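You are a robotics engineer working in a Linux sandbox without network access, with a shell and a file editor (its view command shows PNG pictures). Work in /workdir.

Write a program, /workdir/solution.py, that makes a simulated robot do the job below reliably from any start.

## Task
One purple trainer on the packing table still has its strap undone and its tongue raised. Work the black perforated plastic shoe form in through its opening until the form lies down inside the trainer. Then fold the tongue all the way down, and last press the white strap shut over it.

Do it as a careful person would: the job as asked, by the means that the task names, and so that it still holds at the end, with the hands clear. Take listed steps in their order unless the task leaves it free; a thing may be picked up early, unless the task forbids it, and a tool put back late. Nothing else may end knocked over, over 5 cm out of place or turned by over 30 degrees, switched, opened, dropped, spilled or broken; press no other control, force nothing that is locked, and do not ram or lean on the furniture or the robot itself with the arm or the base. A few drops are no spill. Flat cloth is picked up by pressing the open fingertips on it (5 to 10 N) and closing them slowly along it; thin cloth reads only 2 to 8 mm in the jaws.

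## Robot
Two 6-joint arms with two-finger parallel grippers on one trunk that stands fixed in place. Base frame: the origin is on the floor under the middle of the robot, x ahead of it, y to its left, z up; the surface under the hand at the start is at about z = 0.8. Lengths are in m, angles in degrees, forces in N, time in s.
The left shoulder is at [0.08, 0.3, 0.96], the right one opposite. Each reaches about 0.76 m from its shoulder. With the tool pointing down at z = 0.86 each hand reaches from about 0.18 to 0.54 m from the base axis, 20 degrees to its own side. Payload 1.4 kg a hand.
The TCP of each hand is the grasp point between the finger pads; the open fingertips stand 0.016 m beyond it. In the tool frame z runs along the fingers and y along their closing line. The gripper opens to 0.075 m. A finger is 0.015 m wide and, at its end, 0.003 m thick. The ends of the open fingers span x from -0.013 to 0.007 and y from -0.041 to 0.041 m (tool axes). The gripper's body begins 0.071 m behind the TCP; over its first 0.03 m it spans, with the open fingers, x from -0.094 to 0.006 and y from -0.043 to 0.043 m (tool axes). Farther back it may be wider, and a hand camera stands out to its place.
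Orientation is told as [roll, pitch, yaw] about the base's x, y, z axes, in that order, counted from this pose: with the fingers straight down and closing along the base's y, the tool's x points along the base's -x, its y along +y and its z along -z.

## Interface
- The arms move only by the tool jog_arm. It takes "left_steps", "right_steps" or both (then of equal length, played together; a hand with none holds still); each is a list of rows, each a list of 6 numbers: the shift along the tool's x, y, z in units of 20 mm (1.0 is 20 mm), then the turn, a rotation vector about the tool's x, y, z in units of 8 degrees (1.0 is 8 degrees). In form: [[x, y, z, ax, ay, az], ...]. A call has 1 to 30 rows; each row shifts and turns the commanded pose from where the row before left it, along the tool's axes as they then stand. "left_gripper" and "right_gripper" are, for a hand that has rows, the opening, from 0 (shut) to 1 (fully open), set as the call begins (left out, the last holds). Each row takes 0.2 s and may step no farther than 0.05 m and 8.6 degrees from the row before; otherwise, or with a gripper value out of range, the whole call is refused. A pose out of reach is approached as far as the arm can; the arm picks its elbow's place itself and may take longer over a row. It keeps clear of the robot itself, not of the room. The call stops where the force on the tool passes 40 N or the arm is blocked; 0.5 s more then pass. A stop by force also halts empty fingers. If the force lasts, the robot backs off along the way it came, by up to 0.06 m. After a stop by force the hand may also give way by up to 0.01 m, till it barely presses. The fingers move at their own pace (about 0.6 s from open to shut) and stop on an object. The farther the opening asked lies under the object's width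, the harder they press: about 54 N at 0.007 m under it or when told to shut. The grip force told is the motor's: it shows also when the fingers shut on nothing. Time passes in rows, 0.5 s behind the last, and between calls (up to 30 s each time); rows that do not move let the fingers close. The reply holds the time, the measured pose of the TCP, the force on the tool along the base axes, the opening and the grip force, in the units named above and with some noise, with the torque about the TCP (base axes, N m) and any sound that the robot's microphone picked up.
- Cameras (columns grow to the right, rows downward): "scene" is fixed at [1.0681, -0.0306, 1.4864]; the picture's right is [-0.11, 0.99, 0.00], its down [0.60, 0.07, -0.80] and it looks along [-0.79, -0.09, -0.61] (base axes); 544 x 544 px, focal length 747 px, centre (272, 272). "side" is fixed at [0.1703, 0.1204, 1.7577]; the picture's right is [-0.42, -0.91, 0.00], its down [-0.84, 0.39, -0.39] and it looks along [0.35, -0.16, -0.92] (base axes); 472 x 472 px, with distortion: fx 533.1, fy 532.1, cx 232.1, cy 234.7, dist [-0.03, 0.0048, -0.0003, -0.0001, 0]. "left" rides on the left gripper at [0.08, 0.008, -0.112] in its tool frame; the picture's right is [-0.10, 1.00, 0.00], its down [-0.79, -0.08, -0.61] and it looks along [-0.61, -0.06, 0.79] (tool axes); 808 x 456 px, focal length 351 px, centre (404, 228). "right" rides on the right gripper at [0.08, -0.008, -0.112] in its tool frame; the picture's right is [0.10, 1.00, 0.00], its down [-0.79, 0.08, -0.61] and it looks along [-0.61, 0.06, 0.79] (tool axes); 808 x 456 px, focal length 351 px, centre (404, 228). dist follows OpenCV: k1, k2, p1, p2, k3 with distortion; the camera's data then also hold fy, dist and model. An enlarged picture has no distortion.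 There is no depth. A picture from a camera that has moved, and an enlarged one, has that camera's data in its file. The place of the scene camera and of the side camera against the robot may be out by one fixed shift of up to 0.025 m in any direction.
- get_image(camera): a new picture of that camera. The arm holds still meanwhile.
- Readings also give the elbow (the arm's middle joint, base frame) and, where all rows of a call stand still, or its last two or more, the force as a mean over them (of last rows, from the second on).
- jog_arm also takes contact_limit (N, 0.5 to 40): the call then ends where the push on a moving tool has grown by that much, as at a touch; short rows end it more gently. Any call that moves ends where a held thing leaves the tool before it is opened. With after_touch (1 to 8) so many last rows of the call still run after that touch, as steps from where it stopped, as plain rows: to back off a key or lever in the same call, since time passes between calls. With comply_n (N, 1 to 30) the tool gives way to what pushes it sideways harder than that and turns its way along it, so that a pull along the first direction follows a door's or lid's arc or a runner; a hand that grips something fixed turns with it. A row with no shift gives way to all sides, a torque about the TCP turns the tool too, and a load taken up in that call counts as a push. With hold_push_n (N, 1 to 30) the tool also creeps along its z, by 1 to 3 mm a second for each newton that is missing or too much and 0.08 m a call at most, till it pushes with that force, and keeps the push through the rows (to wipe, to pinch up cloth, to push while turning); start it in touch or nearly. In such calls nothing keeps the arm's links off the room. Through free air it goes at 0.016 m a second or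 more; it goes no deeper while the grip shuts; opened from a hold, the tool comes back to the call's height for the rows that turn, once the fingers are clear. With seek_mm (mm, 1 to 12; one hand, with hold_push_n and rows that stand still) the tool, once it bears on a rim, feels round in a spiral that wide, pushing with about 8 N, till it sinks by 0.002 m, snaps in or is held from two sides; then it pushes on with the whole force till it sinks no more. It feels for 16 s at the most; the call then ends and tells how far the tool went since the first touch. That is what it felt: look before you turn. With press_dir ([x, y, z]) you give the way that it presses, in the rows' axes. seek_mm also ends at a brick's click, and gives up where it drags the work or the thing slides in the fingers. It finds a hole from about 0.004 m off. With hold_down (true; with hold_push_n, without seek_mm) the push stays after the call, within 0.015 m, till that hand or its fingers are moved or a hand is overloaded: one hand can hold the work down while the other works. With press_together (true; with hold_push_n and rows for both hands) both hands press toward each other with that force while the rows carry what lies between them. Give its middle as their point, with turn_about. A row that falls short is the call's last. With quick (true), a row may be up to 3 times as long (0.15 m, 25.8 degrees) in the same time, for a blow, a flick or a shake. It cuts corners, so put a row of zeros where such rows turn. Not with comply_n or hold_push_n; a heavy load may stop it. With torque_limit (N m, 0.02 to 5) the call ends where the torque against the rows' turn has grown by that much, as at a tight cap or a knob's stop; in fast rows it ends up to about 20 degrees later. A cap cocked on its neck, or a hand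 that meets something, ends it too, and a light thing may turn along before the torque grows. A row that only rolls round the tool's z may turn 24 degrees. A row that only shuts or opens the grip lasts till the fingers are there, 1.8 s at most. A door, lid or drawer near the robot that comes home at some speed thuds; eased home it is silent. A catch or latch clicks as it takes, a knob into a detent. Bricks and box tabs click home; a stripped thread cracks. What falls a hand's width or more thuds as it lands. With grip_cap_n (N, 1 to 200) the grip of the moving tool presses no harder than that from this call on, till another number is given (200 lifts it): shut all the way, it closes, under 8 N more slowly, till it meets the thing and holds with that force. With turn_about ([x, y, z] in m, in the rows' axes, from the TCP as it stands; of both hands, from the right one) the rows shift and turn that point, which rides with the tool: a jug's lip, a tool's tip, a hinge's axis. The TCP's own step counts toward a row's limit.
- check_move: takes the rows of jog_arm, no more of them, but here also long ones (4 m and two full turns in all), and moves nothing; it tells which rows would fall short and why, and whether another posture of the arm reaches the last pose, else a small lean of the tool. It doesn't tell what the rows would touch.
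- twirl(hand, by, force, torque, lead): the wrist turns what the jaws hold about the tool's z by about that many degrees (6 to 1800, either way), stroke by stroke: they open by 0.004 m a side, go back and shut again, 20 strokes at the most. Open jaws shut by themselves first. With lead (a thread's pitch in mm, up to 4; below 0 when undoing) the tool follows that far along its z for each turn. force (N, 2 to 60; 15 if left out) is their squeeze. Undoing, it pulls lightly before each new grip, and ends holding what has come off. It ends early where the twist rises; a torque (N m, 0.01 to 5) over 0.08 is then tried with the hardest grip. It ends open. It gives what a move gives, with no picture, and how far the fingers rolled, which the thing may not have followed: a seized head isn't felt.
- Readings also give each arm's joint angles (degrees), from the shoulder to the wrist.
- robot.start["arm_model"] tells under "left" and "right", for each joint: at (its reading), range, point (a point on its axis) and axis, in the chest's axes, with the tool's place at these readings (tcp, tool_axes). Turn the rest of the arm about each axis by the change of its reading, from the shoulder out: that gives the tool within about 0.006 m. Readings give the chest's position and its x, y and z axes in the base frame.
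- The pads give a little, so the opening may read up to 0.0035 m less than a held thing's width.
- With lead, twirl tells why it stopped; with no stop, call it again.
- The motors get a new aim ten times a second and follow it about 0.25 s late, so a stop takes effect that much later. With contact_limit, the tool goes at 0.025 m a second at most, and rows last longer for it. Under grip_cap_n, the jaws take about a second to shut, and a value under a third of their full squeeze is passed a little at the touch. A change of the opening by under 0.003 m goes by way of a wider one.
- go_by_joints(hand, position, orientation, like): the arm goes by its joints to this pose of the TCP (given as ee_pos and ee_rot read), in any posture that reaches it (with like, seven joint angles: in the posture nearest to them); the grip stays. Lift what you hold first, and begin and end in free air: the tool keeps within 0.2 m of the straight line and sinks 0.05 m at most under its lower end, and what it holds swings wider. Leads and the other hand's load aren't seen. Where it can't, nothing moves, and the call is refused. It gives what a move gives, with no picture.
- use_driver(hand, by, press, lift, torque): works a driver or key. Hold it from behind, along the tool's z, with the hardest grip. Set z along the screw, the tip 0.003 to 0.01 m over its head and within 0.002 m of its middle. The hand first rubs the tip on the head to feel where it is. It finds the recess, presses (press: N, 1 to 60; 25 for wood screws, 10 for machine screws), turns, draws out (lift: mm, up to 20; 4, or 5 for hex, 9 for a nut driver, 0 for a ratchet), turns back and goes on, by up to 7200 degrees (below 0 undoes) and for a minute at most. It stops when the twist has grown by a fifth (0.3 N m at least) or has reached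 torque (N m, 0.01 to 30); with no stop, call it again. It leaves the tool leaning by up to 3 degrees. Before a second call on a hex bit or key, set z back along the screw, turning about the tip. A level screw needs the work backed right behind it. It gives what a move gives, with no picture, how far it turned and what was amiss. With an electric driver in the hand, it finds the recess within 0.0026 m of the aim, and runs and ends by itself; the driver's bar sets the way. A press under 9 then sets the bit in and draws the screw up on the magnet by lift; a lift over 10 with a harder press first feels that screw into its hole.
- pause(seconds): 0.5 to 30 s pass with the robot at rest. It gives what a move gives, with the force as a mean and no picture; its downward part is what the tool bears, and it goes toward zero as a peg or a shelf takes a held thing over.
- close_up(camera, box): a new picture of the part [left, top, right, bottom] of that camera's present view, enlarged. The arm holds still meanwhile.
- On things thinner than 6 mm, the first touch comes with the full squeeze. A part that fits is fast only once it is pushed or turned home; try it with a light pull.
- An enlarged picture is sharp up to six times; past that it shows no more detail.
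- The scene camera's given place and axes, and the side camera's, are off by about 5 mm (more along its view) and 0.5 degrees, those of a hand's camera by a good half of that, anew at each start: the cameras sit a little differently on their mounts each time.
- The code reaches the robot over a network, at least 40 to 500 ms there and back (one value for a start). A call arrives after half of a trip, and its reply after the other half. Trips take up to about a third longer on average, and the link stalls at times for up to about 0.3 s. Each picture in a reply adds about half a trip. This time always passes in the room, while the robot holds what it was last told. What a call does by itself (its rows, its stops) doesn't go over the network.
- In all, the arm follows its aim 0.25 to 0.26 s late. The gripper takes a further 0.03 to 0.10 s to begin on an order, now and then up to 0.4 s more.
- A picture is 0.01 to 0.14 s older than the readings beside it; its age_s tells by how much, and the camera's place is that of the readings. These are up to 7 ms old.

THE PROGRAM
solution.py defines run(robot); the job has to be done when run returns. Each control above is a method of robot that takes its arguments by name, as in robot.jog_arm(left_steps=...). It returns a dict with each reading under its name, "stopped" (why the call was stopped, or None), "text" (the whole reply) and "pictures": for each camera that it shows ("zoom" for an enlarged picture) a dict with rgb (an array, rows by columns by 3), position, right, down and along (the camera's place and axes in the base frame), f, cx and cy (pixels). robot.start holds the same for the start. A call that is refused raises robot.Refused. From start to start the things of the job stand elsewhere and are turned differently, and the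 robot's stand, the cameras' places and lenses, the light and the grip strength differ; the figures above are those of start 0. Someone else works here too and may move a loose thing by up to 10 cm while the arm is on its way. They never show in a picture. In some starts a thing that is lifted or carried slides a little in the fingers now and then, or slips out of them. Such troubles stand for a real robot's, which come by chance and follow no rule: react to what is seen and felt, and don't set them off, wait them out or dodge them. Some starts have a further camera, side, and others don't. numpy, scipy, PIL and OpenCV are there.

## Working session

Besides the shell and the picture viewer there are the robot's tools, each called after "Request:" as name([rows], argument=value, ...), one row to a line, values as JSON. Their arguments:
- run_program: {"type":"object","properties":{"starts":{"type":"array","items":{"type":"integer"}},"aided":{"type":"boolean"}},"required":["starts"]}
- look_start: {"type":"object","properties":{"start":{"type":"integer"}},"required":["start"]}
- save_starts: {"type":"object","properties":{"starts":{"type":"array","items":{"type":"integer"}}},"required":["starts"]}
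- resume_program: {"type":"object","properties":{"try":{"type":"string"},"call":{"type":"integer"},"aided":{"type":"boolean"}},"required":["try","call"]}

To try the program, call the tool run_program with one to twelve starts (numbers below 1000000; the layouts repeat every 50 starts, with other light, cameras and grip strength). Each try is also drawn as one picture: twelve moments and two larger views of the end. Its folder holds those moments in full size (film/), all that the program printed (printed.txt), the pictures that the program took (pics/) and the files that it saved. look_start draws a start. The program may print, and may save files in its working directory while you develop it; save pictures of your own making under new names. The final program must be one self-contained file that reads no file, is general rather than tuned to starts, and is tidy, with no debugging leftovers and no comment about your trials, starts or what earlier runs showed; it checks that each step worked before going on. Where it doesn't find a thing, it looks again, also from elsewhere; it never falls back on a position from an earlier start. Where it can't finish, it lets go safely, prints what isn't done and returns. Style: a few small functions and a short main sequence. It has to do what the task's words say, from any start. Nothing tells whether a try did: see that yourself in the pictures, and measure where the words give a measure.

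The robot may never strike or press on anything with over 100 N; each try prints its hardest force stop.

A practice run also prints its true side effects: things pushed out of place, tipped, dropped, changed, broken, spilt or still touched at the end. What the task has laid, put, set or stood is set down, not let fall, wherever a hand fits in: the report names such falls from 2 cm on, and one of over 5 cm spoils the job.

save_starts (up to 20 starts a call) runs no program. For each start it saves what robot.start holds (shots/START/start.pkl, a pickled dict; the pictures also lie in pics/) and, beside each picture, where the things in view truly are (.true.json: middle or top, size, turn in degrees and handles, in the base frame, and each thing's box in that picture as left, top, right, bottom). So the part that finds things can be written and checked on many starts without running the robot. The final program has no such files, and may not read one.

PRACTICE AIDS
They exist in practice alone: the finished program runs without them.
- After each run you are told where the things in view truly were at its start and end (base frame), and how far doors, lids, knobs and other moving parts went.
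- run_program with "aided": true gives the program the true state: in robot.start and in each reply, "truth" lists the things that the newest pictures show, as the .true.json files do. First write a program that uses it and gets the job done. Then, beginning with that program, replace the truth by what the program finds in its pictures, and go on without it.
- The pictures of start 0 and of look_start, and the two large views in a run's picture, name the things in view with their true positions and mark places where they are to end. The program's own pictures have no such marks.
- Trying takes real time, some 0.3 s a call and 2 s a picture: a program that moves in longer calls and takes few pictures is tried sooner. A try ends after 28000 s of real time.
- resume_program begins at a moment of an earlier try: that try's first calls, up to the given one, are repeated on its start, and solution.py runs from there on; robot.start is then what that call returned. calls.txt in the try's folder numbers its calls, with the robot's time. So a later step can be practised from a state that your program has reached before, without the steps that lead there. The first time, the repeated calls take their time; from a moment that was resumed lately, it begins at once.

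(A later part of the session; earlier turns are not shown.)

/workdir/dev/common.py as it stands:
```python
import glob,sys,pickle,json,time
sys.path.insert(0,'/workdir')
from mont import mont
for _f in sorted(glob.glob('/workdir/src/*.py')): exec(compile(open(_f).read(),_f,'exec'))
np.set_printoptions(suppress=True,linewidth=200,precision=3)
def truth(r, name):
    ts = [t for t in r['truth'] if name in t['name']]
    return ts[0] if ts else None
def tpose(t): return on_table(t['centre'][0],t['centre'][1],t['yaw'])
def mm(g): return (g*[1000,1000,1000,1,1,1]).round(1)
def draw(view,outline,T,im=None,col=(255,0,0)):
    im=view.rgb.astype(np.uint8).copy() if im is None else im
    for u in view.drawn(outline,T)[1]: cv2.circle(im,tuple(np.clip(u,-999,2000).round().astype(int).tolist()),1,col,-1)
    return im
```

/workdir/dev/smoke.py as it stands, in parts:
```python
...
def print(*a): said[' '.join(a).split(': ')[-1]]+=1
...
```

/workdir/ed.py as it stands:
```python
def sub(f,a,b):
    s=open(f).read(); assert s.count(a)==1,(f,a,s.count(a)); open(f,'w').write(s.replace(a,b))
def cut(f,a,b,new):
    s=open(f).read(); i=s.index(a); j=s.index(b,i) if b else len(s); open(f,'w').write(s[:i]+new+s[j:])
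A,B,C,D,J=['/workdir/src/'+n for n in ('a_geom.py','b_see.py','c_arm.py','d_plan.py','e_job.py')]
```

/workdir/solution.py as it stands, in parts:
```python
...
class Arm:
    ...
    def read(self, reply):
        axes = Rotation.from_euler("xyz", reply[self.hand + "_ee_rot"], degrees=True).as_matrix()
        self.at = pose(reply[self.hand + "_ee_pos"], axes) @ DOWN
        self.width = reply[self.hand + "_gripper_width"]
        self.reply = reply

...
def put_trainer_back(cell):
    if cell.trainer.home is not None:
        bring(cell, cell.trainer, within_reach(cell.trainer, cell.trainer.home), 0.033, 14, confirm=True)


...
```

```bash
cd /workdir && cat src/c_arm.py src/d_plan.py; cat mk.sh; cat dev/hook.py; cat lastpic.py; ls runs | tail -20
```

```text
# ---------------------------------------------------------------- moving

FINGER = np.array([(-9, 0, 16), (6, 0, 16), (6, 3, 16), (-9, 3, 16), (6, 8, -12), (6, 0, -58), (6, 25, -52),
                   (-94, 0, -48), (-94, 25, -52)]) / 1000  # tool frame, y counted from the pad
RAIL, BODY, CAMERA = (np.array([*product(*box)]) / 1000 for box in (
    ((-94, 6), (-63, 63), (-58, -100)), ((-94, 6), (-45, 45), (-100, -180)), ((6, 100), (-24, 24), (-100, -135))))
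HAND = [np.concatenate([(FINGER + [0, 0.021, 0]) * [1, side, 1] for side in (-1, 1)]), RAIL, BODY, CAMERA]
FINGERTIPS = (-0.002, 0, 0.016)
CLEAR = TABLE + 0.2
FRICTION_LAG = np.array([0.2, 0.62, 0.33, 0.28, 0.25, 0.24])  # degrees by which each joint trails its command
GRAVITY_LAG = np.array([0, -0.15, 0, 0, 0, 0])
OPEN = 0.075


class Arm:
    """One arm: at is the pose that it reads, aim the pose last asked of it and sent the command that went with that."""

    def __init__(self, robot, hand):
        self.robot, self.hand = robot, hand
        self.read(robot.start)
        self.aim = self.sent = self.at
        self.camera = inv(self.at) @ View(robot.start["pictures"][hand]).camera

    def read(self, reply):
        axes = Rotation.from_euler("xyz", reply[self.hand + "_ee_rot"], degrees=True).as_matrix()
        self.at = pose(reply[self.hand + "_ee_pos"], axes) @ DOWN
        self.width = reply[self.hand + "_gripper_width"]
        self.reply = reply

    def send(self, rows, grip, **options):
        """Play the rows; False if the arm was stopped on the way."""
        if grip is not None:
            options[self.hand + "_gripper"] = float(np.clip(grip / OPEN, 0, 1))
        for first in range(0, len(rows), 30):
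            self.read(self.robot.jog_arm(**{self.hand + "_steps": rows[first:first + 30].tolist()}, **options))
            if self.reply["stopped"]:
                self.aim = self.sent = self.at
                return False
        return True

    def posture(self, T):
        """The joint angles for T, with the fingers leaning outward by as little as the reach demands."""
        across = unit(np.cross(T[:3, 3] - shoulder(self.hand), (0, 0, 1)))
        q, room = joints(self.hand, pose(T[:3, 3], (spin(np.outer(np.arange(50), across)) @ T)[:, :3, :3]))
        if room.max() < 0:
            raise Unfinished("a place is out of the arm's reach")
        return q[np.argmax(room >= min(2, room.max()))]

    def follow(self, poses, grip=None, step=0.035, friction=FRICTION_LAG, **options):
        """Go through the poses in straight lines, each joint led by as much as it trails."""
        q = [joints(self.hand, self.at)[0]] + [self.posture(T) for T in stepped([self.at, *poses], step, 6.5)[1:]]
        heading, line = np.zeros(6), [self.sent]
        for before, after in zip(q, q[1:]):
            heading = np.clip(heading + (after - before) / 0.12, -1, 1)
            line.append(tool_poses(self.hand, np.clip(after + heading * friction + GRAVITY_LAG, JOINT_LOW, JOINT_HIGH)))
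        self.aim, self.sent = tool_poses(self.hand, q[-1]), line[-1]
        line = stepped(line, 0.049, 8.5)
        return self.send(np.array([gap(np.eye(4), T) for T in inv(line[:-1]) @ line[1:]]) / ([0.02] * 3 + [8] * 3), grip, **options)

    def reach(self, T, grip=None, step=0.035):
        """Go straight to T, and correct by the friction that the joints have shown."""
        if self.follow([T], grip, step) and self.miss() > 0.0015:
            lag = abs(joints(self.hand, self.sent)[0] - joints(self.hand, self.at)[0] - GRAVITY_LAG)
            self.follow([T], friction=np.clip(lag, 0.6 * FRICTION_LAG, 2 * FRICTION_LAG))

    def travel(self, T, grip=None, pace=6):
        """Go up, across above everything on the table, and down to T."""
        here, there = joints(self.hand, self.at)[0], self.posture(T)
        q = np.linspace(here, there, int(norm(there - here) / 15) + 2)
        for _ in range(4):
            q[:, 1] -= 110 * np.maximum(CLEAR - apply(tool_poses(self.hand, q), np.concatenate(HAND))[..., 2].min(1), 0)
        q = np.r_[[here], q, [there]]
        length = np.r_[0, np.cumsum(norm(np.diff(q, axis=0) * [2, 2, 2, 1, 1, 1], axis=1))]
        at = np.linspace(0, length[-1], int(length[-1] / pace) + 2)[1:]
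        if not self.follow(tool_poses(self.hand, np.stack([np.interp(at, length, c) for c in q.T], -1)), grip):
            raise Unfinished("the arm was stopped on its way")
        if self.miss() > 0.008:
            self.restate()

    def miss(self):
        return norm(gap(self.at, self.aim)[:3])

    def restate(self):
        """Rows are relative, so one that fell short shifts all later ones; giving the pose outright undoes that."""
        angles = Rotation.from_matrix((self.aim @ DOWN)[:3, :3]).as_euler("xyz", degrees=True)
        self.read(self.robot.go_by_joints(hand=self.hand, position=self.aim[:3, 3].tolist(), orientation=angles.tolist(),
                                          like=list(self.reply[self.hand + "_joint angles"])))
        self.sent = self.aim

    def above(self, T, height):
        """T, lifted by about this height by the shoulder alone."""
        return tool_poses(self.hand, self.posture(T) - [0, 115 * height, 0, 0, 0, 0])

    def grip(self, width, **options):
        self.send(np.zeros((2, 6)), width, **options)
        self.send(np.zeros((2, 6)), None)

    def pinch(self):
        """Shut the fingers gently, then firmly."""
        for force in (5, 40):
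            self.grip(0, grip_cap_n=force)

    def tips(self, T):
        """Where the fingertips are in the frame T (mm)."""
        return 1000 * apply(inv(T) @ self.at, FINGERTIPS)

    def look(self, box=None):
        """The picture of the hand's camera, or an enlarged part of it, with the hand itself masked."""
        reply = self.robot.close_up(camera=self.hand, box=box) if box else self.robot.get_image(camera=self.hand)
        view = View(reply["pictures"]["zoom" if box else self.hand])
        self.at = view.camera @ inv(self.camera)
        for side in (-1, 1):
            view.hide(self.at, (FINGER + [0, self.width / 2, 0]) * [1, side, 1])
        view.hide(self.at, RAIL)
        return view

    def park(self, outward=40):
        """Fold back, high up, with the camera looking out over the table."""
        T = tool_poses(self.hand, np.array([outward * SIDE[self.hand], -18, 95, 78, 0, 0]))
        if norm(gap(self.at, T)[:3]) > 0.03:
            self.travel(T)


def tool(x, y, z, lean=0, about=180, tilt=0):
    """A tool pose in a thing's frame, with the fingertips at x, y, z (mm) and closing across the thing.

    The fingers lean away from the hand's camera, which is at the thing's back (about 0) or front (180); tilt is sideways.
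    """
    return (shift(x / 1000, y / 1000, z / 1000) @ turn("z", about) @ turn("y", tilt) @ turn("x", lean)
            @ turn("z", 90) @ DOWN @ inv(pose(FINGERTIPS)))


def clearance(T, points):
    """How far the hand at T stays from the points."""
    local = apply(inv(T), points)
    faces = [ConvexHull(part).equations for part in HAND]
    return np.min([(local @ face[:, :3].T + face[:, 3]).max(-1).min(-1) for face in faces], 0)


# ---------------------------------------------------------------- the two things

# The tool's pose in the thing's frame, the thing's width there, how bad the grip is, and how far below it the hand aims.
Grip = namedtuple("Grip", "pose width cost bearing", defaults=[0])
FAR_OUT = 0.575
EXTRA_REACH = (0, 0.012, 0.024, 0.036)  # won by leaning the fingers outward


class Form:
    name, middle = "shoe form", (0, 0, 0.015)
    rests = np.eye(4), shift(z=0.009) @ turn("x", -11) @ turn("y", 180) @ shift(z=-0.018)  # upright, on its back
    hub = on_table(0.51, 0.05, 0)
    sure = 0.65  # so much of its outline has to show
    pose, lost, overturned, failed_grips = None, True, False, ()
    lifted = False

    def shade(self, view, T):
        return view.black(T)

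    def outline(self, eye):
        return form_outline(eye)

    def grips(self):
        """Grips across the widest part, with the lower fingertip on the table; far out, both fingertips hooked over the ridge."""
        bearing = 0.01 if self.failed_grips else 0.005
        across = [Grip(tool(0, 3, 0.13 * abs(lean) + 0.62 * abs(tilt), lean, about, tilt), 0.0515,
                       (lean / 30) ** 2 + (tilt / 5) ** 2, bearing)
                  for lean in range(-20, 41, 10) for about in (0, 180) for tilt in range(-10, 11, 5)]
        hooks = [Grip(tool(-20 * side, 0, 26, lean, 90 * side, 12 * side), 0.04, 4 + ((lean - 30) / 20) ** 2, 0.02)
                 for lean in range(20, 51, 5) for side in (-1, 1)]
        return across + hooks if self.pose[0, 3] > FAR_OUT else across

    def close_on(self, arm, T):
        """The sides slope, so only a light grip with the fingertips right down holds."""
        arm.follow([arm.above(T, 0.018), T, shift(z=-0.014) @ T], step=0.005)
        touching = shift(z=arm.at[2, 3] - T[2, 3]) @ T
        for ease in (-0.001, 0.001, 0.003):  # fingers that rub on the table do not shut
            arm.follow([shift(z=ease) @ touching])
            arm.grip(0.04, grip_cap_n=4)
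            if arm.width < 0.058:
                break


class Trainer:
    name, middle = "trainer", (0, -0.03, 0.07)
    rests = (np.eye(4),)
    hub = on_table(0.52, -0.25, 0)
    sure = 0.52
    pose, lost, overturned, failed_grips = None, True, False, ()
    home, tongue, strap_shut = None, TONGUE_RAISED, False

    def shade(self, view, T):
        return view.purple()

    def outline(self, eye):
        return trainer_outline(eye, self.tongue)

    def may_be_at(self, T):
        """Once seen, it is looked for only nearby: it has a twin, and with the tongue down its two ends look alike."""
        return self.pose is None or near(self.pose, T, 0.16, 360 if self.tongue else 70)

    def leaves_free(self, T):
        return (abs(apply(inv(self.pose), T[:3, 3])[:2]) > (0.05, 0.125)).any()

    def collar_pinches(self):
        """Pinches along either side of the collar, which may splay outward, that keep clear of the rest of the trainer."""
        lean, about, splay, side, y = np.mgrid[0:56:5, 0:181:180, -10:36:5, -1:2:2, -80:-31:8].reshape(5, -1)
        rim_x, rim_y, rim_z = np.transpose(COLLAR[::-1])
        poses = tool(side * (2 - np.interp(y, rim_y, rim_x)), y, np.interp(y, rim_y, rim_z) - 12,
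                     lean, about + side * y / 7, (splay - 12) * np.where(about, -side, side))
        others = np.array(HEEL if self.strap_shut else HEEL + OPEN_STRAP) / 1000
        free = clearance(poses, np.r_[apply(tongue_at(self.tongue), PIPINGS[2][0]), others])
        far_rim = np.stack(np.broadcast_arrays(np.outer(side, rim_x), rim_y, rim_z), -1) / 1000
        stiff = (y < -60) | self.strap_shut  # where the collar does not give, a splayed pinch tips the trainer
        usable = (free > 0.002) & (clearance(poses, far_rim) > -0.001) & (splay <= np.where(stiff, 15, 35))
        costs = np.square([(lean - 20) / 20, (splay - 4 + 5 * stiff) / 10, (y + 52) / 25, 0.008 / np.maximum(free, 0.001)]).sum(0)
        return [Grip(T, 0.011, cost) for T, cost in zip(poses[usable], costs[usable])]

    def grips(self):
        """Pinches on the collar; for more reach also on the raised tongue, or grips across the collar of the shut trainer."""
        grips = self.collar_pinches()
        if self.tongue == TONGUE_RAISED:
            grips += [Grip(tool(0, 42, 121, lean, 90 * side, 22 * side), 0.011, 7 + (lean / 25) ** 2)
                      for lean in range(-30, 41, 10) for side in (-1, 1)]
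        if self.strap_shut:
            grips += [Grip(tool(0, -48, 62, lean, 180, tilt), 0.063, 1 + ((lean - 25) / 20) ** 2 + (tilt / 5) ** 2)
                      for lean in range(20, 51, 5) for tilt in range(-10, 11, 5)]
        return grips

    def close_on(self, arm, T):
        arm.follow([shift(z=0.025) @ T, shift(z=-0.003) @ T], step=0.006)
        if arm.at[2, 3] > T[2, 3] + 0.012:
            raise Unfinished("a finger came down on the trainer")
        arm.grip(0, grip_cap_n=15)
        if self.home is None:
            self.home = flat(self.pose)


def share_out(fits, cost):
    """Divide a path among grips, given where each fits: the total cost, the first grip and the step where it lets go."""
    total, onward, end = 0, np.full(len(cost), np.inf), np.zeros(len(cost), int)
    for step in range(fits.shape[1] - 1, 0, -1):
        total = min(total, 4 * (fits.shape[1] - 1 - step) ** 3)
        end[total < onward] = step
        onward = np.where(fits[:, step] & fits[:, step - 1], np.minimum(onward, total) + cost / 30, np.inf)
        total = (onward + cost).min() + 3
    first = (onward + cost).argmin()
    return total, first, end[first]


def slide_paths(thing, goal):
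    """The straight way to the goal, or the ways that turn the thing left and right at its hub, where there is room."""
    start = flat(thing.pose)
    shorter = wrap(yaw_of(goal) - yaw_of(start))
    turnings = [on_table(*thing.hub[:2, 3], yaw_of(start) + np.linspace(0, angle, 4))
                for angle in (shorter, shorter - np.copysign(360, shorter))]
    return [stepped([start, *turning, goal], 0.015, 6) for turning in (turnings if abs(shorter) > 30 else [[]])]


def plan_slide(thing, goal):
    """The hand, grip and path for the first leg of the thing's way to the goal."""
    grips, plans = thing.grips(), []
    poses, _, costs, _ = map(np.array, zip(*grips))
    failures = [sum(norm((poses - T) * [2, 2, 2, 40], axis=(1, 2)) < 1 for by, T in thing.failed_grips if by == hand)
                for hand in SIDE]
    costs = np.concatenate([costs + 6 * count ** 2 for count in failures])
    for path, extra in product(slide_paths(thing, goal), EXTRA_REACH):
        room = np.concatenate([joints(hand, path @ poses[:, None], STRETCH + extra)[1] for hand in SIDE])
        total, first, end = share_out(room > 8, costs)
        hand, grip = divmod(first, len(grips))
        plans.append((total + len(path) / 20 + 700 * extra, list(SIDE)[hand], grips[grip], path[:end + 1]))
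    total, *plan = min(plans, key=lambda plan: plan[0])
    if not np.isfinite(total):
        raise Unfinished(f"the {thing.name} is out of reach")
    return plan


def within_reach(thing, place):
    """The place; or, at the edge of the hands' reach, the one close to it that they get the thing to best."""
    places = np.array([shift(x) @ place @ turn("z", yaw) for x in (0, -0.012) for yaw in (0, -6, 6, -12, 12)])
    poses = places[:, None] @ [grip.pose for grip in thing.grips()]
    room = np.max([joints(hand, poses, STRETCH + EXTRA_REACH[-1])[1] for hand in SIDE], axis=(0, 2))
    return places[np.minimum(room, 0).argmax()]


#!/bin/bash
cat /workdir/src/*.py /workdir/dev/dbg.py "$@" > /workdir/solution.py
python3 -m py_compile /workdir/solution.py

# ---- debug hooks
_last={}
print0=print
import builtins
def P(*a): builtins.print(*a, file=_log, flush=True)
def print(*a): P('!!',*a); builtins.print(*a)
_send=Arm.send
import sys
def _send2(self,rows,grip,**o):
    ok=_send(self,rows,grip,**o); _last['r']=self.reply
    f=sys._getframe(1); names=[]
    while f and len(names)<3: names.append(f.f_code.co_name); f=f.f_back
    if 'park' in names and ok: return ok
    if names[0]=='grip' and grip is not None: return ok
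    st=state(self.reply); 
    if st!=_last.get('st') or not ok or names[0]=='grip':
        c=_last.get('cell'); tip=self.tips(c.trainer.pose).round() if 'trace' in names and c.trainer.pose is not None else mm(gap(self.aim,self.at))[:3]
        P('%.0fs'%self.reply['time_s'],self.hand[0],'<'.join(n for n in names if n!='follow'),tip,'w%.0f'%(self.width*1e3),'F%.0f'%self.reply[self.hand+'_contact_force'][2],(self.reply['stopped'] or '')[:70],'|',st if st!=_last.get('st') else '')
    _last['st']=st
    return ok
Arm.send=_send2
_fit=fit
def fit(view,thing,guesses,reach,spread,least=.4):
    s,T=_fit(view,thing,guesses,reach,spread,least)
    t=truth(_last.get('r',{}),'form' if 'form' in thing.name else 'right trainer')
    P('   see',('Z' if view.f>352 and view.rgb.shape[1]>800 else '')+thing.name,'%.2f'%s,mm(gap(tpose(t),T)) if t else (T[:3,3].round(3),yaw_of(T).round(),T[2,2].round(2)))
    save(draw(view,thing.outline,T),thing.name[-4:]); return s,T
_init=Cell.__init__
def _init2(self,robot):
    arms(robot); _init(self,robot); _last['cell']=self
Cell.__init__=_init2

_survey=survey
def survey(cell,*a):
    v=_survey(cell,*a); P('colour',v); return v
_press=press
def press(cell,pts,w):
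    h=_press(cell,pts,w); P('seat' if pts is SEAT else 'strap' if pts is STRAP_SWEEP else 'tongue','%d'%h); return h
_colour=View.colour
def _colour2(self,T):
    spots = self.pixels(T, [*product((-0.003, 0, 0.003), (-0.005, 0, 0.005), [0])])
    c=np.median(sample(np.moveaxis(cv2.GaussianBlur(self.rgb,(0,0),.8),2,0).copy(), spots[None]), (1, 2))
    r=_colour(self,T); P('rgb',r,c.round(),'%.2f'%(np.log(c+12)@[.5,-1,.5])); return r
View.colour=_colour2
_restate=Arm.restate
def _restate2(self):
    m=mm(gap(self.aim,self.at)); _restate(self); P('RESTATE',m,mm(gap(self.aim,self.at)))
Arm.restate=_restate2
_ps=plan_slide
def plan_slide(t,g,*a):
    r=_ps(t,g,*a); P('plan',r[0],'w',r[1].width,'cost %.1f'%r[1].cost,'to',r[2][-1][:2,3],yaw_of(r[2][-1]).round()); return r
import sys,glob,json,numpy as np
from PIL import Image,ImageDraw
run=sys.argv[1]; ds=sorted(glob.glob(f'runs/{run}_start*')); W,H=320,260
im=Image.new('RGB',(W*5,H*((len(ds)+4)//5)))
for k,d in enumerate(ds):
    best=None
    for f in sorted(glob.glob(d+'/pics/*_right.png')):
        j=json.load(open(f[:-3]+'json')); p=j['position']
        if p[1]<-.37 and p[2]>1.05 and abs(p[0]-.505)<.07 and j['along'][1]>.3: best=f
    t=Image.open(best).crop((180,0,640,374)).resize((W,H)); ImageDraw.Draw(t).text((4,4),d[-2:]+' '+best[-13:-10],fill='red'); im.paste(t,(k%5*W,k//5*H))
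im.save('/tmp/m.png')
077_start35
077_start36
077_start39
079_start136
079_start36
079_start80
079_start86
080_start186
080_start36
080_start86
081_start130
081_start131
081_start132
081_start133
081_start134
081_start135
081_start137
081_start138
081_start139
081_start236
```

```bash
cd /workdir && cat > e_.py <<'E'
from ed import *
sub(J,"cell.trainer.home), 0.033, 14,","cell.trainer.home), 0.027, 14,")
E
python3 e_.py && cat src/*.py > solution.py && python3 -m py_compile solution.py && (python3 -m pyflakes solution.py 2>&1 | head) ; python3 - <<'E'
import ast,re,collections
s=open('/workdir/solution.py').read(); t=ast.parse(s)
names=[]
for n in ast.walk(t):
    if isinstance(n,(ast.FunctionDef,ast.ClassDef)): names.append(n.name)
for n in t.body:
    if isinstance(n,ast.Assign):
        for x in ast.walk(n):
            if isinstance(x,ast.Name) and isinstance(x.ctx,ast.Store): names.append(x.id)
print([n for n in set(names) if len(re.findall(r'\b'+n+r'\b',s))<2])
print(max(map(len,s.splitlines())), len(s.splitlines()))
print(re.findall(r'open\(|truth|imwrite|\.save',s))
E
timeout 500 python3 dev/smoke.py 2 2>&1 | tail -8
```

```text
python3.13: No module named pyflakes
['run']
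132 983
[]
{'the tongue is not down': 3, 'the strap is not shut': 1, 'the fingers have missed the trainer': 1, "a place is out of the arm's reach": 1, 'the shoe form has not gone into the opening': 1, 'the trainer is not where it was': 1, 'the shoe form does not lie in the trainer': 4, 'the arm was stopped on its way': 1}
```

Request:
run_program(starts=[300,302,305,307,311,313,316,318,330,336])

```text
start 300: the program ran to its end; ended at 328 s after 172 calls; force stops 0; side effects: none; picture: runs/082_start300/film.png
truly, at the start (base frame, m): small shoe form middle [0.459, 0.069, 0.818], turned 46.0 degrees; small purple right trainer middle [0.567, -0.144, 0.852], turned 160.0 degrees; shoe tongue middle [0.555, -0.175, 0.903], turned to 75.0 degrees (shut 0.0, open 75.0); hook-and-loop strap middle [0.622, -0.168, 0.882], turned to 88.0 degrees (shut 0.0, open 88.0); outer side of the collar middle [0.552, -0.103, 0.871], turned to -0.0 degrees (shut 0.0, open 28.0); inner side of the collar middle [0.605, -0.122, 0.871], turned to -0.0 degrees (shut 0.0, open 28.0); strap end middle [0.641, -0.175, 0.936], turned to 70.4 degrees (shut 0.0, open 70.0); check card middle [0.73, 0.19, 0.8], turned -88.0 degrees; outer side of the collar middle [0.765, -0.379, 0.871], turned to -0.0 degrees (shut 0.0, open 28.0); inner side of the collar middle [0.77, -0.435, 0.871], turned to -0.0 degrees (shut 0.0, open 28.0); crepe rubber block middle [0.71, 0.06, 0.81], turned -78.0 degrees; strap end middle [0.802, -0.373, 0.869], turned to -0.0 degrees (shut 0.0, open 70.0); shoe tongue middle [0.797, -0.405, 0.879], turned to -0.0 degrees (shut 0.0, open 75.0); small purple left trainer middle [0.801, -0.405, 0.852], turned -86.0 degrees; hook-and-loop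 strap middle [0.805, -0.422, 0.883], turned to -0.0 degrees (shut 0.0, open 88.0); top drawer middle [0.662, 0.58, 0.661], slid to 0.0 (shut 0.0, open 0.415)
truly, at the end (base frame, m): small shoe form middle [0.558, -0.169, 0.839], turned 159.0 degrees; small purple right trainer middle [0.563, -0.158, 0.852], turned 158.0 degrees; shoe tongue middle [0.564, -0.153, 0.879], turned to -0.0 degrees (shut 0.0, open 75.0); hook-and-loop strap middle [0.578, -0.166, 0.883], turned to -0.0 degrees (shut 0.0, open 88.0); strap end middle [0.532, -0.149, 0.869], turned to -0.0 degrees (shut 0.0, open 70.0)
truly, parts that move: shoe tongue turns from 0 (shut) to 75 (open) degrees: 75 at the start, 75 to 75 on the way, 75 at the end; hook-and-loop strap turns from 0 (shut) to 88 (open) degrees: 88 at the start, 88 to 88 on the way, 88 at the end; outer side of the collar turns from 0 (shut) to 28 (open) degrees: -0 at the start, -0 to -0 on the way, -0 at the end; inner side of the collar turns from 0 (shut) to 28 (open) degrees: -0 at the start, -0 to -0 on the way, -0 at the end; strap end turns from 0 (shut) to 70 (open) degrees: 70.4 at the start, 70.4 to 70.4 on the way, 70.4 at the end; outer side of the collar turns from 0 (shut) to 28 (open) degrees: -0 at the start, -0 to -0 on the way, -0 at the end; inner side of the collar turns from 0 (shut) to 28 (open) degrees: -0 at the start, -0 to -0 on the way, -0 at the end; strap end turns from 0 (shut) to 70 (open) degrees: -0 at the start, -0 to -0 on the way, -0 at the end
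insert_form: the shoe form is not where it was

start 302: the program ran to its end; ended at 291 s after 151 calls; force stops 0; side effects: none; picture: runs/082_start302/film.png
truly, at the start (base frame, m): small shoe form middle [0.509, 0.006, 0.818], turned 39.0 degrees; small purple right trainer middle [0.563, -0.23, 0.852], turned -50.0 degrees; shoe tongue middle [0.589, -0.209, 0.903], turned to 75.0 degrees (shut 0.0, open 75.0); hook-and-loop strap middle [0.527, -0.182, 0.882], turned to 88.0 degrees (shut 0.0, open 88.0); inner side of the collar middle [0.52, -0.23, 0.871], turned to -0.0 degrees (shut 0.0, open 28.0); outer side of the collar middle [0.556, -0.273, 0.871], turned to -0.0 degrees (shut 0.0, open 28.0); strap end middle [0.514, -0.167, 0.936], turned to 70.4 degrees (shut 0.0, open 70.0); check card middle [0.73, 0.19, 0.8], turned -88.0 degrees; outer side of the collar middle [0.765, -0.379, 0.871], turned to -0.0 degrees (shut 0.0, open 28.0); inner side of the collar middle [0.77, -0.435, 0.871], turned to -0.0 degrees (shut 0.0, open 28.0); crepe rubber block middle [0.71, 0.06, 0.81], turned -78.0 degrees; strap end middle [0.802, -0.373, 0.869], turned to -0.0 degrees (shut 0.0, open 70.0); shoe tongue middle [0.797, -0.405, 0.879], turned to -0.0 degrees (shut 0.0, open 75.0); small purple left trainer middle [0.801, -0.405, 0.852], turned -86.0 degrees; hook-and-loop strap middle [0.805, -0.422, 0.883], turned to -0.0 degrees (shut 0.0, open 88.0); top drawer middle [0.662, 0.58, 0.661], slid to 0.0 (shut 0.0, open 0.415)
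truly, at the end (base frame, m): small shoe form middle [0.563, -0.231, 0.839], turned -56.0 degrees; small purple right trainer middle [0.553, -0.239, 0.852], turned -53.0 degrees; shoe tongue middle [0.55, -0.242, 0.879], turned to -0.0 degrees (shut 0.0, open 75.0); hook-and-loop strap middle [0.545, -0.224, 0.883], turned to -0.0 degrees (shut 0.0, open 88.0); inner side of the collar middle [0.509, -0.238, 0.871], turned to -0.0 degrees (shut 0.0, open 28.0); outer side of the collar middle [0.544, -0.282, 0.871], turned to -0.0 degrees (shut 0.0, open 28.0); strap end middle [0.575, -0.263, 0.869], turned to -0.0 degrees (shut 0.0, open 70.0)
truly, parts that move: shoe tongue turns from 0 (shut) to 75 (open) degrees: 75 at the start, 75 to 75 on the way, 75 at the end; hook-and-loop strap turns from 0 (shut) to 88 (open) degrees: 88 at the start, 88 to 88 on the way, 88 at the end; inner side of the collar turns from 0 (shut) to 28 (open) degrees: -0 at the start, -0 to -0 on the way, -0 at the end; outer side of the collar turns from 0 (shut) to 28 (open) degrees: -0 at the start, -0 to -0 on the way, -0 at the end; strap end turns from 0 (shut) to 70 (open) degrees: 70.4 at the start, 70.4 to 70.4 on the way, 70.4 at the end; outer side of the collar turns from 0 (shut) to 28 (open) degrees: -0 at the start, -0 to -0 on the way, -0 at the end; inner side of the collar turns from 0 (shut) to 28 (open) degrees: -0 at the start, -0 to -0 on the way, -0 at the end; strap end turns from 0 (shut) to 70 (open) degrees: -0 at the start, -0 to -0 on the way, -0 at the end

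start 305: the program ran to its end; ended at 372 s after 199 calls; force stops 0; side effects: none; picture: runs/082_start305/film.png
truly, at the start (base frame, m): small shoe form middle [0.6, 0.164, 0.818], turned -109.0 degrees; small purple right trainer middle [0.643, -0.197, 0.852], turned 16.0 degrees; shoe tongue middle [0.635, -0.165, 0.903], turned to 75.0 degrees (shut 0.0, open 75.0); hook-and-loop strap middle [0.585, -0.211, 0.882], turned to 88.0 degrees (shut 0.0, open 88.0); strap end middle [0.566, -0.216, 0.936], turned to 70.4 degrees (shut 0.0, open 70.0); inner side of the collar middle [0.627, -0.237, 0.871], turned to -0.0 degrees (shut 0.0, open 28.0); outer side of the collar middle [0.681, -0.221, 0.871], turned to -0.0 degrees (shut 0.0, open 28.0); check card middle [0.73, 0.19, 0.8], turned -88.0 degrees; outer side of the collar middle [0.765, -0.379, 0.871], turned to -0.0 degrees (shut 0.0, open 28.0); inner side of the collar middle [0.77, -0.435, 0.871], turned to -0.0 degrees (shut 0.0, open 28.0); crepe rubber block middle [0.71, 0.06, 0.81], turned -78.0 degrees; strap end middle [0.802, -0.373, 0.869], turned to -0.0 degrees (shut 0.0, open 70.0); shoe tongue middle [0.797, -0.405, 0.879], turned to -0.0 degrees (shut 0.0, open 75.0); small purple left trainer middle [0.801, -0.405, 0.852], turned -86.0 degrees; hook-and-loop strap middle [0.805, -0.422, 0.883], turned to -0.0 degrees (shut 0.0, open 88.0); top drawer middle [0.662, 0.58, 0.661], slid to 0.0 (shut 0.0, open 0.415)
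truly, at the end (base frame, m): small shoe form middle [0.622, -0.214, 0.84], turned 9.0 degrees; small purple right trainer middle [0.621, -0.218, 0.852], turned 14.0 degrees; shoe tongue middle [0.623, -0.222, 0.879], turned to -0.0 degrees (shut 0.0, open 75.0); hook-and-loop strap middle [0.604, -0.22, 0.883], turned to -0.0 degrees (shut 0.0, open 88.0); inner side of the collar middle [0.603, -0.258, 0.871], turned to -0.0 degrees (shut 0.0, open 28.0)
truly, parts that move: shoe tongue turns from 0 (shut) to 75 (open) degrees: 75 at the start, 75 to 75 on the way, 75 at the end; hook-and-loop strap turns from 0 (shut) to 88 (open) degrees: 88 at the start, 88 to 88 on the way, 88 at the end; strap end turns from 0 (shut) to 70 (open) degrees: 70.4 at the start, 70.4 to 70.4 on the way, 70.4 at the end; inner side of the collar turns from 0 (shut) to 28 (open) degrees: -0 at the start, -0 to -0 on the way, -0 at the end; outer side of the collar turns from 0 (shut) to 28 (open) degrees: -0 at the start, -0 to -0 on the way, -0 at the end; outer side of the collar turns from 0 (shut) to 28 (open) degrees: -0 at the start, -0 to -0 on the way, -0 at the end; inner side of the collar turns from 0 (shut) to 28 (open) degrees: -0 at the start, -0 to -0 on the way, -0 at the end; strap end turns from 0 (shut) to 70 (open) degrees: -0 at the start, -0 to -0 on the way, -0 at the end
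insert_form: the trainer is not where it was

start 307: the program ran to its end; ended at 306 s after 148 calls; force stops 0; side effects: none; picture: runs/082_start307/film.png
truly, at the start (base frame, m): small shoe form middle [0.605, 0.075, 0.818], turned -166.0 degrees; small purple right trainer middle [0.452, -0.105, 0.852], turned 12.0 degrees; shoe tongue middle [0.446, -0.072, 0.903], turned to 75.0 degrees (shut 0.0, open 75.0); hook-and-loop strap middle [0.393, -0.115, 0.882], turned to 88.0 degrees (shut 0.0, open 88.0); inner side of the collar middle [0.432, -0.144, 0.871], turned to -0.0 degrees (shut 0.0, open 28.0); strap end middle [0.373, -0.118, 0.936], turned to 70.4 degrees (shut 0.0, open 70.0); outer side of the collar middle [0.487, -0.131, 0.871], turned to -0.0 degrees (shut 0.0, open 28.0); check card middle [0.73, 0.19, 0.8], turned -88.0 degrees; crepe rubber block middle [0.71, 0.06, 0.81], turned -78.0 degrees; top drawer middle [0.662, 0.58, 0.661], slid to 0.0 (shut 0.0, open 0.415)
truly, at the end (base frame, m): small shoe form middle [0.452, -0.098, 0.839], turned 10.0 degrees; small purple right trainer middle [0.453, -0.111, 0.852], turned 12.0 degrees; shoe tongue middle [0.454, -0.115, 0.879], turned to -0.0 degrees (shut 0.0, open 75.0); hook-and-loop strap middle [0.436, -0.112, 0.883], turned to -0.0 degrees (shut 0.0, open 88.0); inner side of the collar middle [0.433, -0.15, 0.871], turned to -0.0 degrees (shut 0.0, open 28.0); outer side of the collar middle [0.488, -0.138, 0.871], turned to -0.0 degrees (shut 0.0, open 28.0)
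truly, parts that move: shoe tongue turns from 0 (shut) to 75 (open) degrees: 75 at the start, -0 to 75 on the way, -0 at the end; hook-and-loop strap turns from 0 (shut) to 88 (open) degrees: 88 at the start, -0 to 88 on the way, -0 at the end; inner side of the collar turns from 0 (shut) to 28 (open) degrees: -0 at the start, -0 to 12.3 on the way, -0 at the end; strap end turns from 0 (shut) to 70 (open) degrees: 70.4 at the start, -0 to 70.4 on the way, -0 at the end; outer side of the collar turns from 0 (shut) to 28 (open) degrees: -0 at the start, -0 to -0 on the way, -0 at the end; top drawer slides from 0 (shut) to 415 (open) mm: 0 at the start, 0 to 0 on the way, 0 at the end; shoe tongue turns from 0 (shut) to 75 (open) degrees: 75 at the start, 75 to 75 on the way, 75 at the end; hook-and-loop strap turns from 0 (shut) to 88 (open) degrees: 88 at the start, 88 to 88 on the way, 88 at the end

start 311: the program ran to its end; ended at 288 s after 147 calls; force stops 0; side effects: none; picture: runs/082_start311/film.png
truly, at the start (base frame, m): small shoe form middle [0.529, 0.102, 0.818], turned 89.0 degrees; small purple right trainer middle [0.565, -0.19, 0.852], turned -90.0 degrees; shoe tongue middle [0.598, -0.191, 0.903], turned to 75.0 degrees (shut 0.0, open 75.0); hook-and-loop strap middle [0.568, -0.131, 0.882], turned to 88.0 degrees (shut 0.0, open 88.0); outer side of the collar middle [0.531, -0.219, 0.871], turned to -0.0 degrees (shut 0.0, open 28.0); inner side of the collar middle [0.531, -0.162, 0.871], turned to -0.0 degrees (shut 0.0, open 28.0); strap end middle [0.569, -0.11, 0.936], turned to 70.4 degrees (shut 0.0, open 70.0); check card middle [0.78, 0.19, 0.8], turned -88.0 degrees; crepe rubber block middle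 [0.76, 0.06, 0.81], turned -78.0 degrees
truly, at the end (base frame, m): small shoe form middle [0.548, -0.203, 0.842], turned -93.0 degrees; small purple right trainer middle [0.565, -0.201, 0.852], turned -93.0 degrees; shoe tongue middle [0.56, -0.201, 0.879], turned to -0.0 degrees (shut 0.0, open 75.0); hook-and-loop strap middle [0.568, -0.184, 0.883], turned to -0.0 degrees (shut 0.0, open 88.0); outer side of the collar middle [0.53, -0.228, 0.871], turned to -0.0 degrees (shut 0.0, open 28.0); strap end middle [0.566, -0.233, 0.869], turned to -0.0 degrees (shut 0.0, open 70.0); inner side of the collar middle [0.532, -0.171, 0.871], turned to -0.0 degrees (shut 0.0, open 28.0)
truly, parts that move: shoe tongue turns from 0 (shut) to 75 (open) degrees: 75 at the start, -0 to 75 on the way, -0 at the end; hook-and-loop strap turns from 0 (shut) to 88 (open) degrees: 88 at the start, -0 to 88 on the way, -0 at the end; outer side of the collar turns from 0 (shut) to 28 (open) degrees: -0 at the start, -0 to -0 on the way, -0 at the end; inner side of the collar turns from 0 (shut) to 28 (open) degrees: -0 at the start, -0 to 1.7 on the way, -0 at the end; strap end turns from 0 (shut) to 70 (open) degrees: 70.4 at the start, -0 to 70.4 on the way, -0 at the end; shoe tongue turns from 0 (shut) to 75 (open) degrees: 75 at the start, 75 to 75 on the way, 75 at the end; hook-and-loop strap turns from 0 (shut) to 88 (open) degrees: 88 at the start, 88 to 88 on the way, 88 at the end; inner side of the collar turns from 0 (shut) to 28 (open) degrees: -0 at the start, -0 to -0 on the way, -0 at the end

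start 313: the program ran to its end; ended at 310 s after 148 calls; force stops 0; side effects: none; picture: runs/082_start313/film.png
truly, at the start (base frame, m): small shoe form middle [0.565, -0.005, 0.818], turned 127.0 degrees; small purple right trainer middle [0.557, -0.276, 0.852], turned 90.0 degrees; shoe tongue middle [0.524, -0.275, 0.903], turned to 75.0 degrees (shut 0.0, open 75.0); hook-and-loop strap middle [0.554, -0.335, 0.882], turned to 88.0 degrees (shut 0.0, open 88.0); strap end middle [0.554, -0.356, 0.936], turned to 70.4 degrees (shut 0.0, open 70.0); inner side of the collar middle [0.591, -0.303, 0.871], turned to -0.0 degrees (shut 0.0, open 28.0); outer side of the collar middle [0.59, -0.247, 0.871], turned to -0.0 degrees (shut 0.0, open 28.0); check card middle [0.73, 0.14, 0.8], turned -88.0 degrees; outer side of the collar middle [0.765, -0.429, 0.871], turned to -0.0 degrees (shut 0.0, open 28.0); top drawer middle [0.662, 0.53, 0.661], slid to 0.0 (shut 0.0, open 0.415); inner side of the collar middle [0.77, -0.485, 0.871], turned to -0.0 degrees (shut 0.0, open 28.0); strap end middle [0.802, -0.423, 0.869], turned to -0.0 degrees (shut 0.0, open 70.0); shoe tongue middle [0.797, -0.455, 0.879], turned to -0.0 degrees (shut 0.0, open 75.0); small purple left trainer middle [0.801, -0.455, 0.852], turned -86.0 degrees; crepe rubber block middle [0.71, 0.01, 0.81], turned -78.0 degrees; hook-and-loop strap middle [0.805, -0.472, 0.883], turned to -0.0 degrees (shut 0.0, open 88.0)
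truly, at the end (base frame, m): small shoe form middle [0.551, -0.267, 0.84], turned 92.0 degrees; small purple right trainer middle [0.558, -0.268, 0.852], turned 91.0 degrees; shoe tongue middle [0.563, -0.268, 0.879], turned to -0.0 degrees (shut 0.0, open 75.0); hook-and-loop strap middle [0.556, -0.286, 0.883], turned to -0.0 degrees (shut 0.0, open 88.0); strap end middle [0.555, -0.237, 0.869], turned to -0.0 degrees (shut 0.0, open 70.0); inner side of the collar middle [0.593, -0.295, 0.871], turned to -0.0 degrees (shut 0.0, open 28.0); outer side of the collar middle [0.591, -0.239, 0.871], turned to -0.0 degrees (shut 0.0, open 28.0)
truly, parts that move: shoe tongue turns from 0 (shut) to 75 (open) degrees: 75 at the start, 75 to 75 on the way, 75 at the end; hook-and-loop strap turns from 0 (shut) to 88 (open) degrees: 88 at the start, 88 to 88 on the way, 88 at the end; strap end turns from 0 (shut) to 70 (open) degrees: 70.4 at the start, 70.4 to 70.4 on the way, 70.4 at the end; inner side of the collar turns from 0 (shut) to 28 (open) degrees: -0 at the start, -0 to -0 on the way, -0 at the end; outer side of the collar turns from 0 (shut) to 28 (open) degrees: -0 at the start, -0 to -0 on the way, -0 at the end; outer side of the collar turns from 0 (shut) to 28 (open) degrees: -0 at the start, -0 to -0 on the way, -0 at the end; top drawer slides from 0 (shut) to 415 (open) mm: 0 at the start, 0 to 0 on the way, 0 at the end; inner side of the collar turns from 0 (shut) to 28 (open) degrees: -0 at the start, -0 to -0 on the way, -0 at the end

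start 316: the program ran to its end; ended at 347 s after 162 calls; force stops 0; side effects: none; picture: runs/082_start316/film.png
truly, at the start (base frame, m): small shoe form middle [0.476, 0.079, 0.818], turned 116.0 degrees; small purple right trainer middle [0.502, -0.205, 0.852], turned 57.0 degrees; shoe tongue middle [0.475, -0.186, 0.903], turned to 75.0 degrees (shut 0.0, open 75.0); hook-and-loop strap middle [0.467, -0.253, 0.882], turned to 88.0 degrees (shut 0.0, open 88.0); strap end middle [0.456, -0.27, 0.936], turned to 70.4 degrees (shut 0.0, open 70.0); inner side of the collar middle [0.516, -0.246, 0.871], turned to -0.0 degrees (shut 0.0, open 28.0); outer side of the collar middle [0.546, -0.199, 0.871], turned to -0.0 degrees (shut 0.0, open 28.0); check card middle [0.73, 0.19, 0.8], turned -88.0 degrees; crepe rubber block middle [0.71, 0.06, 0.81], turned -78.0 degrees; top drawer middle [0.662, 0.58, 0.661], slid to 0.0 (shut 0.0, open 0.415)
truly, at the end (base frame, m): small shoe form middle [0.509, -0.208, 0.84], turned 63.0 degrees; small purple right trainer middle [0.509, -0.21, 0.852], turned 57.0 degrees; shoe tongue middle [0.514, -0.212, 0.879], turned to -0.0 degrees (shut 0.0, open 75.0); hook-and-loop strap middle [0.498, -0.223, 0.883], turned to -0.0 degrees (shut 0.0, open 88.0); inner side of the collar middle [0.523, -0.252, 0.871], turned to -0.0 degrees (shut 0.0, open 28.0); strap end middle [0.524, -0.182, 0.869], turned to -0.0 degrees (shut 0.0, open 70.0); outer side of the collar middle [0.553, -0.204, 0.871], turned to -0.0 degrees (shut 0.0, open 28.0)
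truly, parts that move: shoe tongue turns from 0 (shut) to 75 (open) degrees: 75 at the start, -0 to 75 on the way, -0 at the end; hook-and-loop strap turns from 0 (shut) to 88 (open) degrees: 88 at the start, -0 to 88 on the way, -0 at the end; strap end turns from 0 (shut) to 70 (open) degrees: 70.4 at the start, -0 to 70.4 on the way, -0 at the end; inner side of the collar turns from 0 (shut) to 28 (open) degrees: -0 at the start, -0 to 14.5 on the way, -0 at the end; outer side of the collar turns from 0 (shut) to 28 (open) degrees: -0 at the start, -0 to -0 on the way, -0 at the end; top drawer slides from 0 (shut) to 415 (open) mm: 0 at the start, 0 to 0 on the way, 0 at the end; outer side of the collar turns from 0 (shut) to 28 (open) degrees: -0 at the start, -0 to -0 on the way, -0 at the end; outer side of the collar turns from 0 (shut) to 28 (open) degrees: -0 at the start, -0 to -0 on the way, -0 at the end
insert_form: the shoe form is not where it was

start 318: the program ran to its end; ended at 283 s after 145 calls; force stops 0; side effects: none; picture: runs/082_start318/film.png
truly, at the start (base frame, m): small shoe form middle [0.505, 0.146, 0.818], turned 133.0 degrees; small purple right trainer middle [0.539, -0.231, 0.852], turned 69.0 degrees; shoe tongue middle [0.508, -0.219, 0.903], turned to 75.0 degrees (shut 0.0, open 75.0); hook-and-loop strap middle [0.515, -0.286, 0.882], turned to 88.0 degrees (shut 0.0, open 88.0); strap end middle [0.507, -0.305, 0.936], turned to 70.4 degrees (shut 0.0, open 70.0); inner side of the collar middle [0.56, -0.269, 0.871], turned to -0.0 degrees (shut 0.0, open 28.0); outer side of the collar middle [0.58, -0.216, 0.871], turned to -0.0 degrees (shut 0.0, open 28.0); check card middle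 [0.68, 0.14, 0.8], turned -88.0 degrees; outer side of the collar middle [0.715, -0.429, 0.871], turned to -0.0 degrees (shut 0.0, open 28.0); strap end middle [0.752, -0.423, 0.869], turned to -0.0 degrees (shut 0.0, open 70.0); shoe tongue middle [0.747, -0.455, 0.879], turned to -0.0 degrees (shut 0.0, open 75.0); small purple left trainer middle [0.751, -0.455, 0.852], turned -86.0 degrees; top drawer middle [0.612, 0.53, 0.661], slid to 0.0 (shut 0.0, open 0.415); hook-and-loop strap middle [0.755, -0.472, 0.883], turned to -0.0 degrees (shut 0.0, open 88.0); crepe rubber block middle [0.66, 0.01, 0.81], turned -78.0 degrees; shoe box middle [0.81, -0.21, 0.855], turned -180.0 degrees
truly, at the end (base frame, m): small shoe form middle [0.535, -0.236, 0.84], turned 65.0 degrees; small purple right trainer middle [0.542, -0.24, 0.852], turned 69.0 degrees; shoe tongue middle [0.547, -0.241, 0.879], turned to -0.0 degrees (shut 0.0, open 75.0); hook-and-loop strap middle [0.534, -0.255, 0.883], turned to -0.0 degrees (shut 0.0, open 88.0); inner side of the collar middle [0.564, -0.278, 0.871], turned to -0.0 degrees (shut 0.0, open 28.0); strap end middle [0.551, -0.209, 0.869], turned to -0.0 degrees (shut 0.0, open 70.0); outer side of the collar middle [0.584, -0.225, 0.871], turned to -0.0 degrees (shut 0.0, open 28.0)
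truly, parts that move: shoe tongue turns from 0 (shut) to 75 (open) degrees: 75 at the start, 75 to 75 on the way, 75 at the end; hook-and-loop strap turns from 0 (shut) to 88 (open) degrees: 88 at the start, 88 to 88 on the way, 88 at the end; strap end turns from 0 (shut) to 70 (open) degrees: 70.4 at the start, 70.4 to 70.4 on the way, 70.4 at the end; inner side of the collar turns from 0 (shut) to 28 (open) degrees: -0 at the start, -0 to 14 on the way, -0 at the end; outer side of the collar turns from 0 (shut) to 28 (open) degrees: -0 at the start, -0 to -0 on the way, -0 at the end; outer side of the collar turns from 0 (shut) to 28 (open) degrees: -0 at the start, -0 to -0 on the way, -0 at the end; strap end turns from 0 (shut) to 70 (open) degrees: -0 at the start, -0 to -0 on the way, -0 at the end; shoe tongue turns from 0 (shut) to 75 (open) degrees: -0 at the start, -0 to -0 on the way, -0 at the end

start 330: the program ran to its end; ended at 405 s after 191 calls; force stops 0; side effects: none; picture: runs/082_start330/film.png
truly, at the start (base frame, m): small shoe form middle [0.506, -0.024, 0.818], turned 66.0 degrees; small purple right trainer middle [0.695, -0.18, 0.852], turned 17.0 degrees; shoe tongue middle [0.686, -0.148, 0.903], turned to 75.0 degrees (shut 0.0, open 75.0); hook-and-loop strap middle [0.637, -0.194, 0.882], turned to 88.0 degrees (shut 0.0, open 88.0); strap end middle [0.618, -0.2, 0.936], turned to 70.4 degrees (shut 0.0, open 70.0); inner side of the collar middle [0.679, -0.22, 0.871], turned to -0.0 degrees (shut 0.0, open 28.0); outer side of the collar middle [0.733, -0.203, 0.871], turned to -0.0 degrees (shut 0.0, open 28.0); check card middle [0.78, 0.19, 0.8], turned -88.0 degrees; outer side of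 the collar middle [0.815, -0.379, 0.871], turned to -0.0 degrees (shut 0.0, open 28.0); crepe rubber block middle [0.76, 0.06, 0.81], turned -78.0 degrees
truly, at the end (base frame, m): small shoe form middle [0.65, -0.18, 0.839], turned 33.0 degrees; small purple right trainer middle [0.659, -0.192, 0.852], turned 33.0 degrees; shoe tongue middle [0.662, -0.196, 0.879], turned to -0.0 degrees (shut 0.0, open 75.0); hook-and-loop strap middle [0.643, -0.2, 0.883], turned to -0.0 degrees (shut 0.0, open 88.0)
truly, parts that move: shoe tongue turns from 0 (shut) to 75 (open) degrees: 75 at the start, -0 to 75 on the way, -0 at the end; hook-and-loop strap turns from 0 (shut) to 88 (open) degrees: 88 at the start, -0 to 88 on the way, -0 at the end; strap end turns from 0 (shut) to 70 (open) degrees: 70.4 at the start, 70.4 to 70.4 on the way, 70.4 at the end; inner side of the collar turns from 0 (shut) to 28 (open) degrees: -0 at the start, -0 to -0 on the way, -0 at the end; outer side of the collar turns from 0 (shut) to 28 (open) degrees: -0 at the start, -0 to -0 on the way, -0 at the end; outer side of the collar turns from 0 (shut) to 28 (open) degrees: -0 at the start, -0 to -0 on the way, -0 at the end; shoe tongue turns from 0 (shut) to 75 (open) degrees: 75 at the start, 75 to 75 on the way, 75 at the end; hook-and-loop strap turns from 0 (shut) to 88 (open) degrees: 88 at the start, 88 to 88 on the way, 88 at the end

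start 336: the program ran to its end; ended at 432 s after 194 calls; force stops 0; side effects: none; picture: runs/082_start336/film.png
truly, at the start (base frame, m): small shoe form middle [0.685, 0.215, 0.818], turned 9.0 degrees; small purple right trainer middle [0.513, -0.096, 0.852], turned -18.0 degrees; shoe tongue middle [0.524, -0.065, 0.903], turned to 75.0 degrees (shut 0.0, open 75.0); hook-and-loop strap middle [0.457, -0.075, 0.882], turned to 88.0 degrees (shut 0.0, open 88.0); inner side of the collar middle [0.476, -0.119, 0.871], turned to -0.0 degrees (shut 0.0, open 28.0); outer side of the collar middle [0.53, -0.137, 0.871], turned to -0.0 degrees (shut 0.0, open 28.0); strap end middle [0.438, -0.068, 0.936], turned to 70.4 degrees (shut 0.0, open 70.0); check card middle [0.78, 0.24, 0.8], turned -88.0 degrees; crepe rubber block middle [0.76, 0.11, 0.81], turned -78.0 degrees; outer side of the collar middle [0.815, -0.329, 0.871], turned to -0.0 degrees (shut 0.0, open 28.0); inner side of the collar middle [0.82, -0.385, 0.871], turned to -0.0 degrees (shut 0.0, open 28.0)
truly, at the end (base frame, m): small shoe form middle [0.517, -0.101, 0.84], turned -20.0 degrees; small purple right trainer middle [0.513, -0.109, 0.852], turned -21.0 degrees; shoe tongue middle [0.512, -0.113, 0.879], turned to -0.0 degrees (shut 0.0, open 75.0); hook-and-loop strap middle [0.498, -0.1, 0.883], turned to -0.0 degrees (shut 0.0, open 88.0); inner side of the collar middle [0.475, -0.131, 0.871], turned to -0.0 degrees (shut 0.0, open 28.0); outer side of the collar middle [0.528, -0.151, 0.871], turned to -0.0 degrees (shut 0.0, open 28.0)
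truly, parts that move: shoe tongue turns from 0 (shut) to 75 (open) degrees: 75 at the start, -0 to 75 on the way, -0 at the end; hook-and-loop strap turns from 0 (shut) to 88 (open) degrees: 88 at the start, -0 to 88 on the way, -0 at the end; inner side of the collar turns from 0 (shut) to 28 (open) degrees: -0 at the start, -0 to -0 on the way, -0 at the end; outer side of the collar turns from 0 (shut) to 28 (open) degrees: -0 at the start, -0 to -0 on the way, -0 at the end; strap end turns from 0 (shut) to 70 (open) degrees: 70.4 at the start, 70.4 to 70.4 on the way, 70.4 at the end; outer side of the collar turns from 0 (shut) to 28 (open) degrees: -0 at the start, -0 to -0 on the way, -0 at the end; inner side of the collar turns from 0 (shut) to 28 (open) degrees: -0 at the start, -0 to -0 on the way, -0 at the end; inner side of the collar turns from 0 (shut) to 28 (open) degrees: -0 at the start, -0 to -0 on the way, -0 at the end
insert_form: the shoe form is not where it was
insert_form: the fingers have missed the shoe form
```

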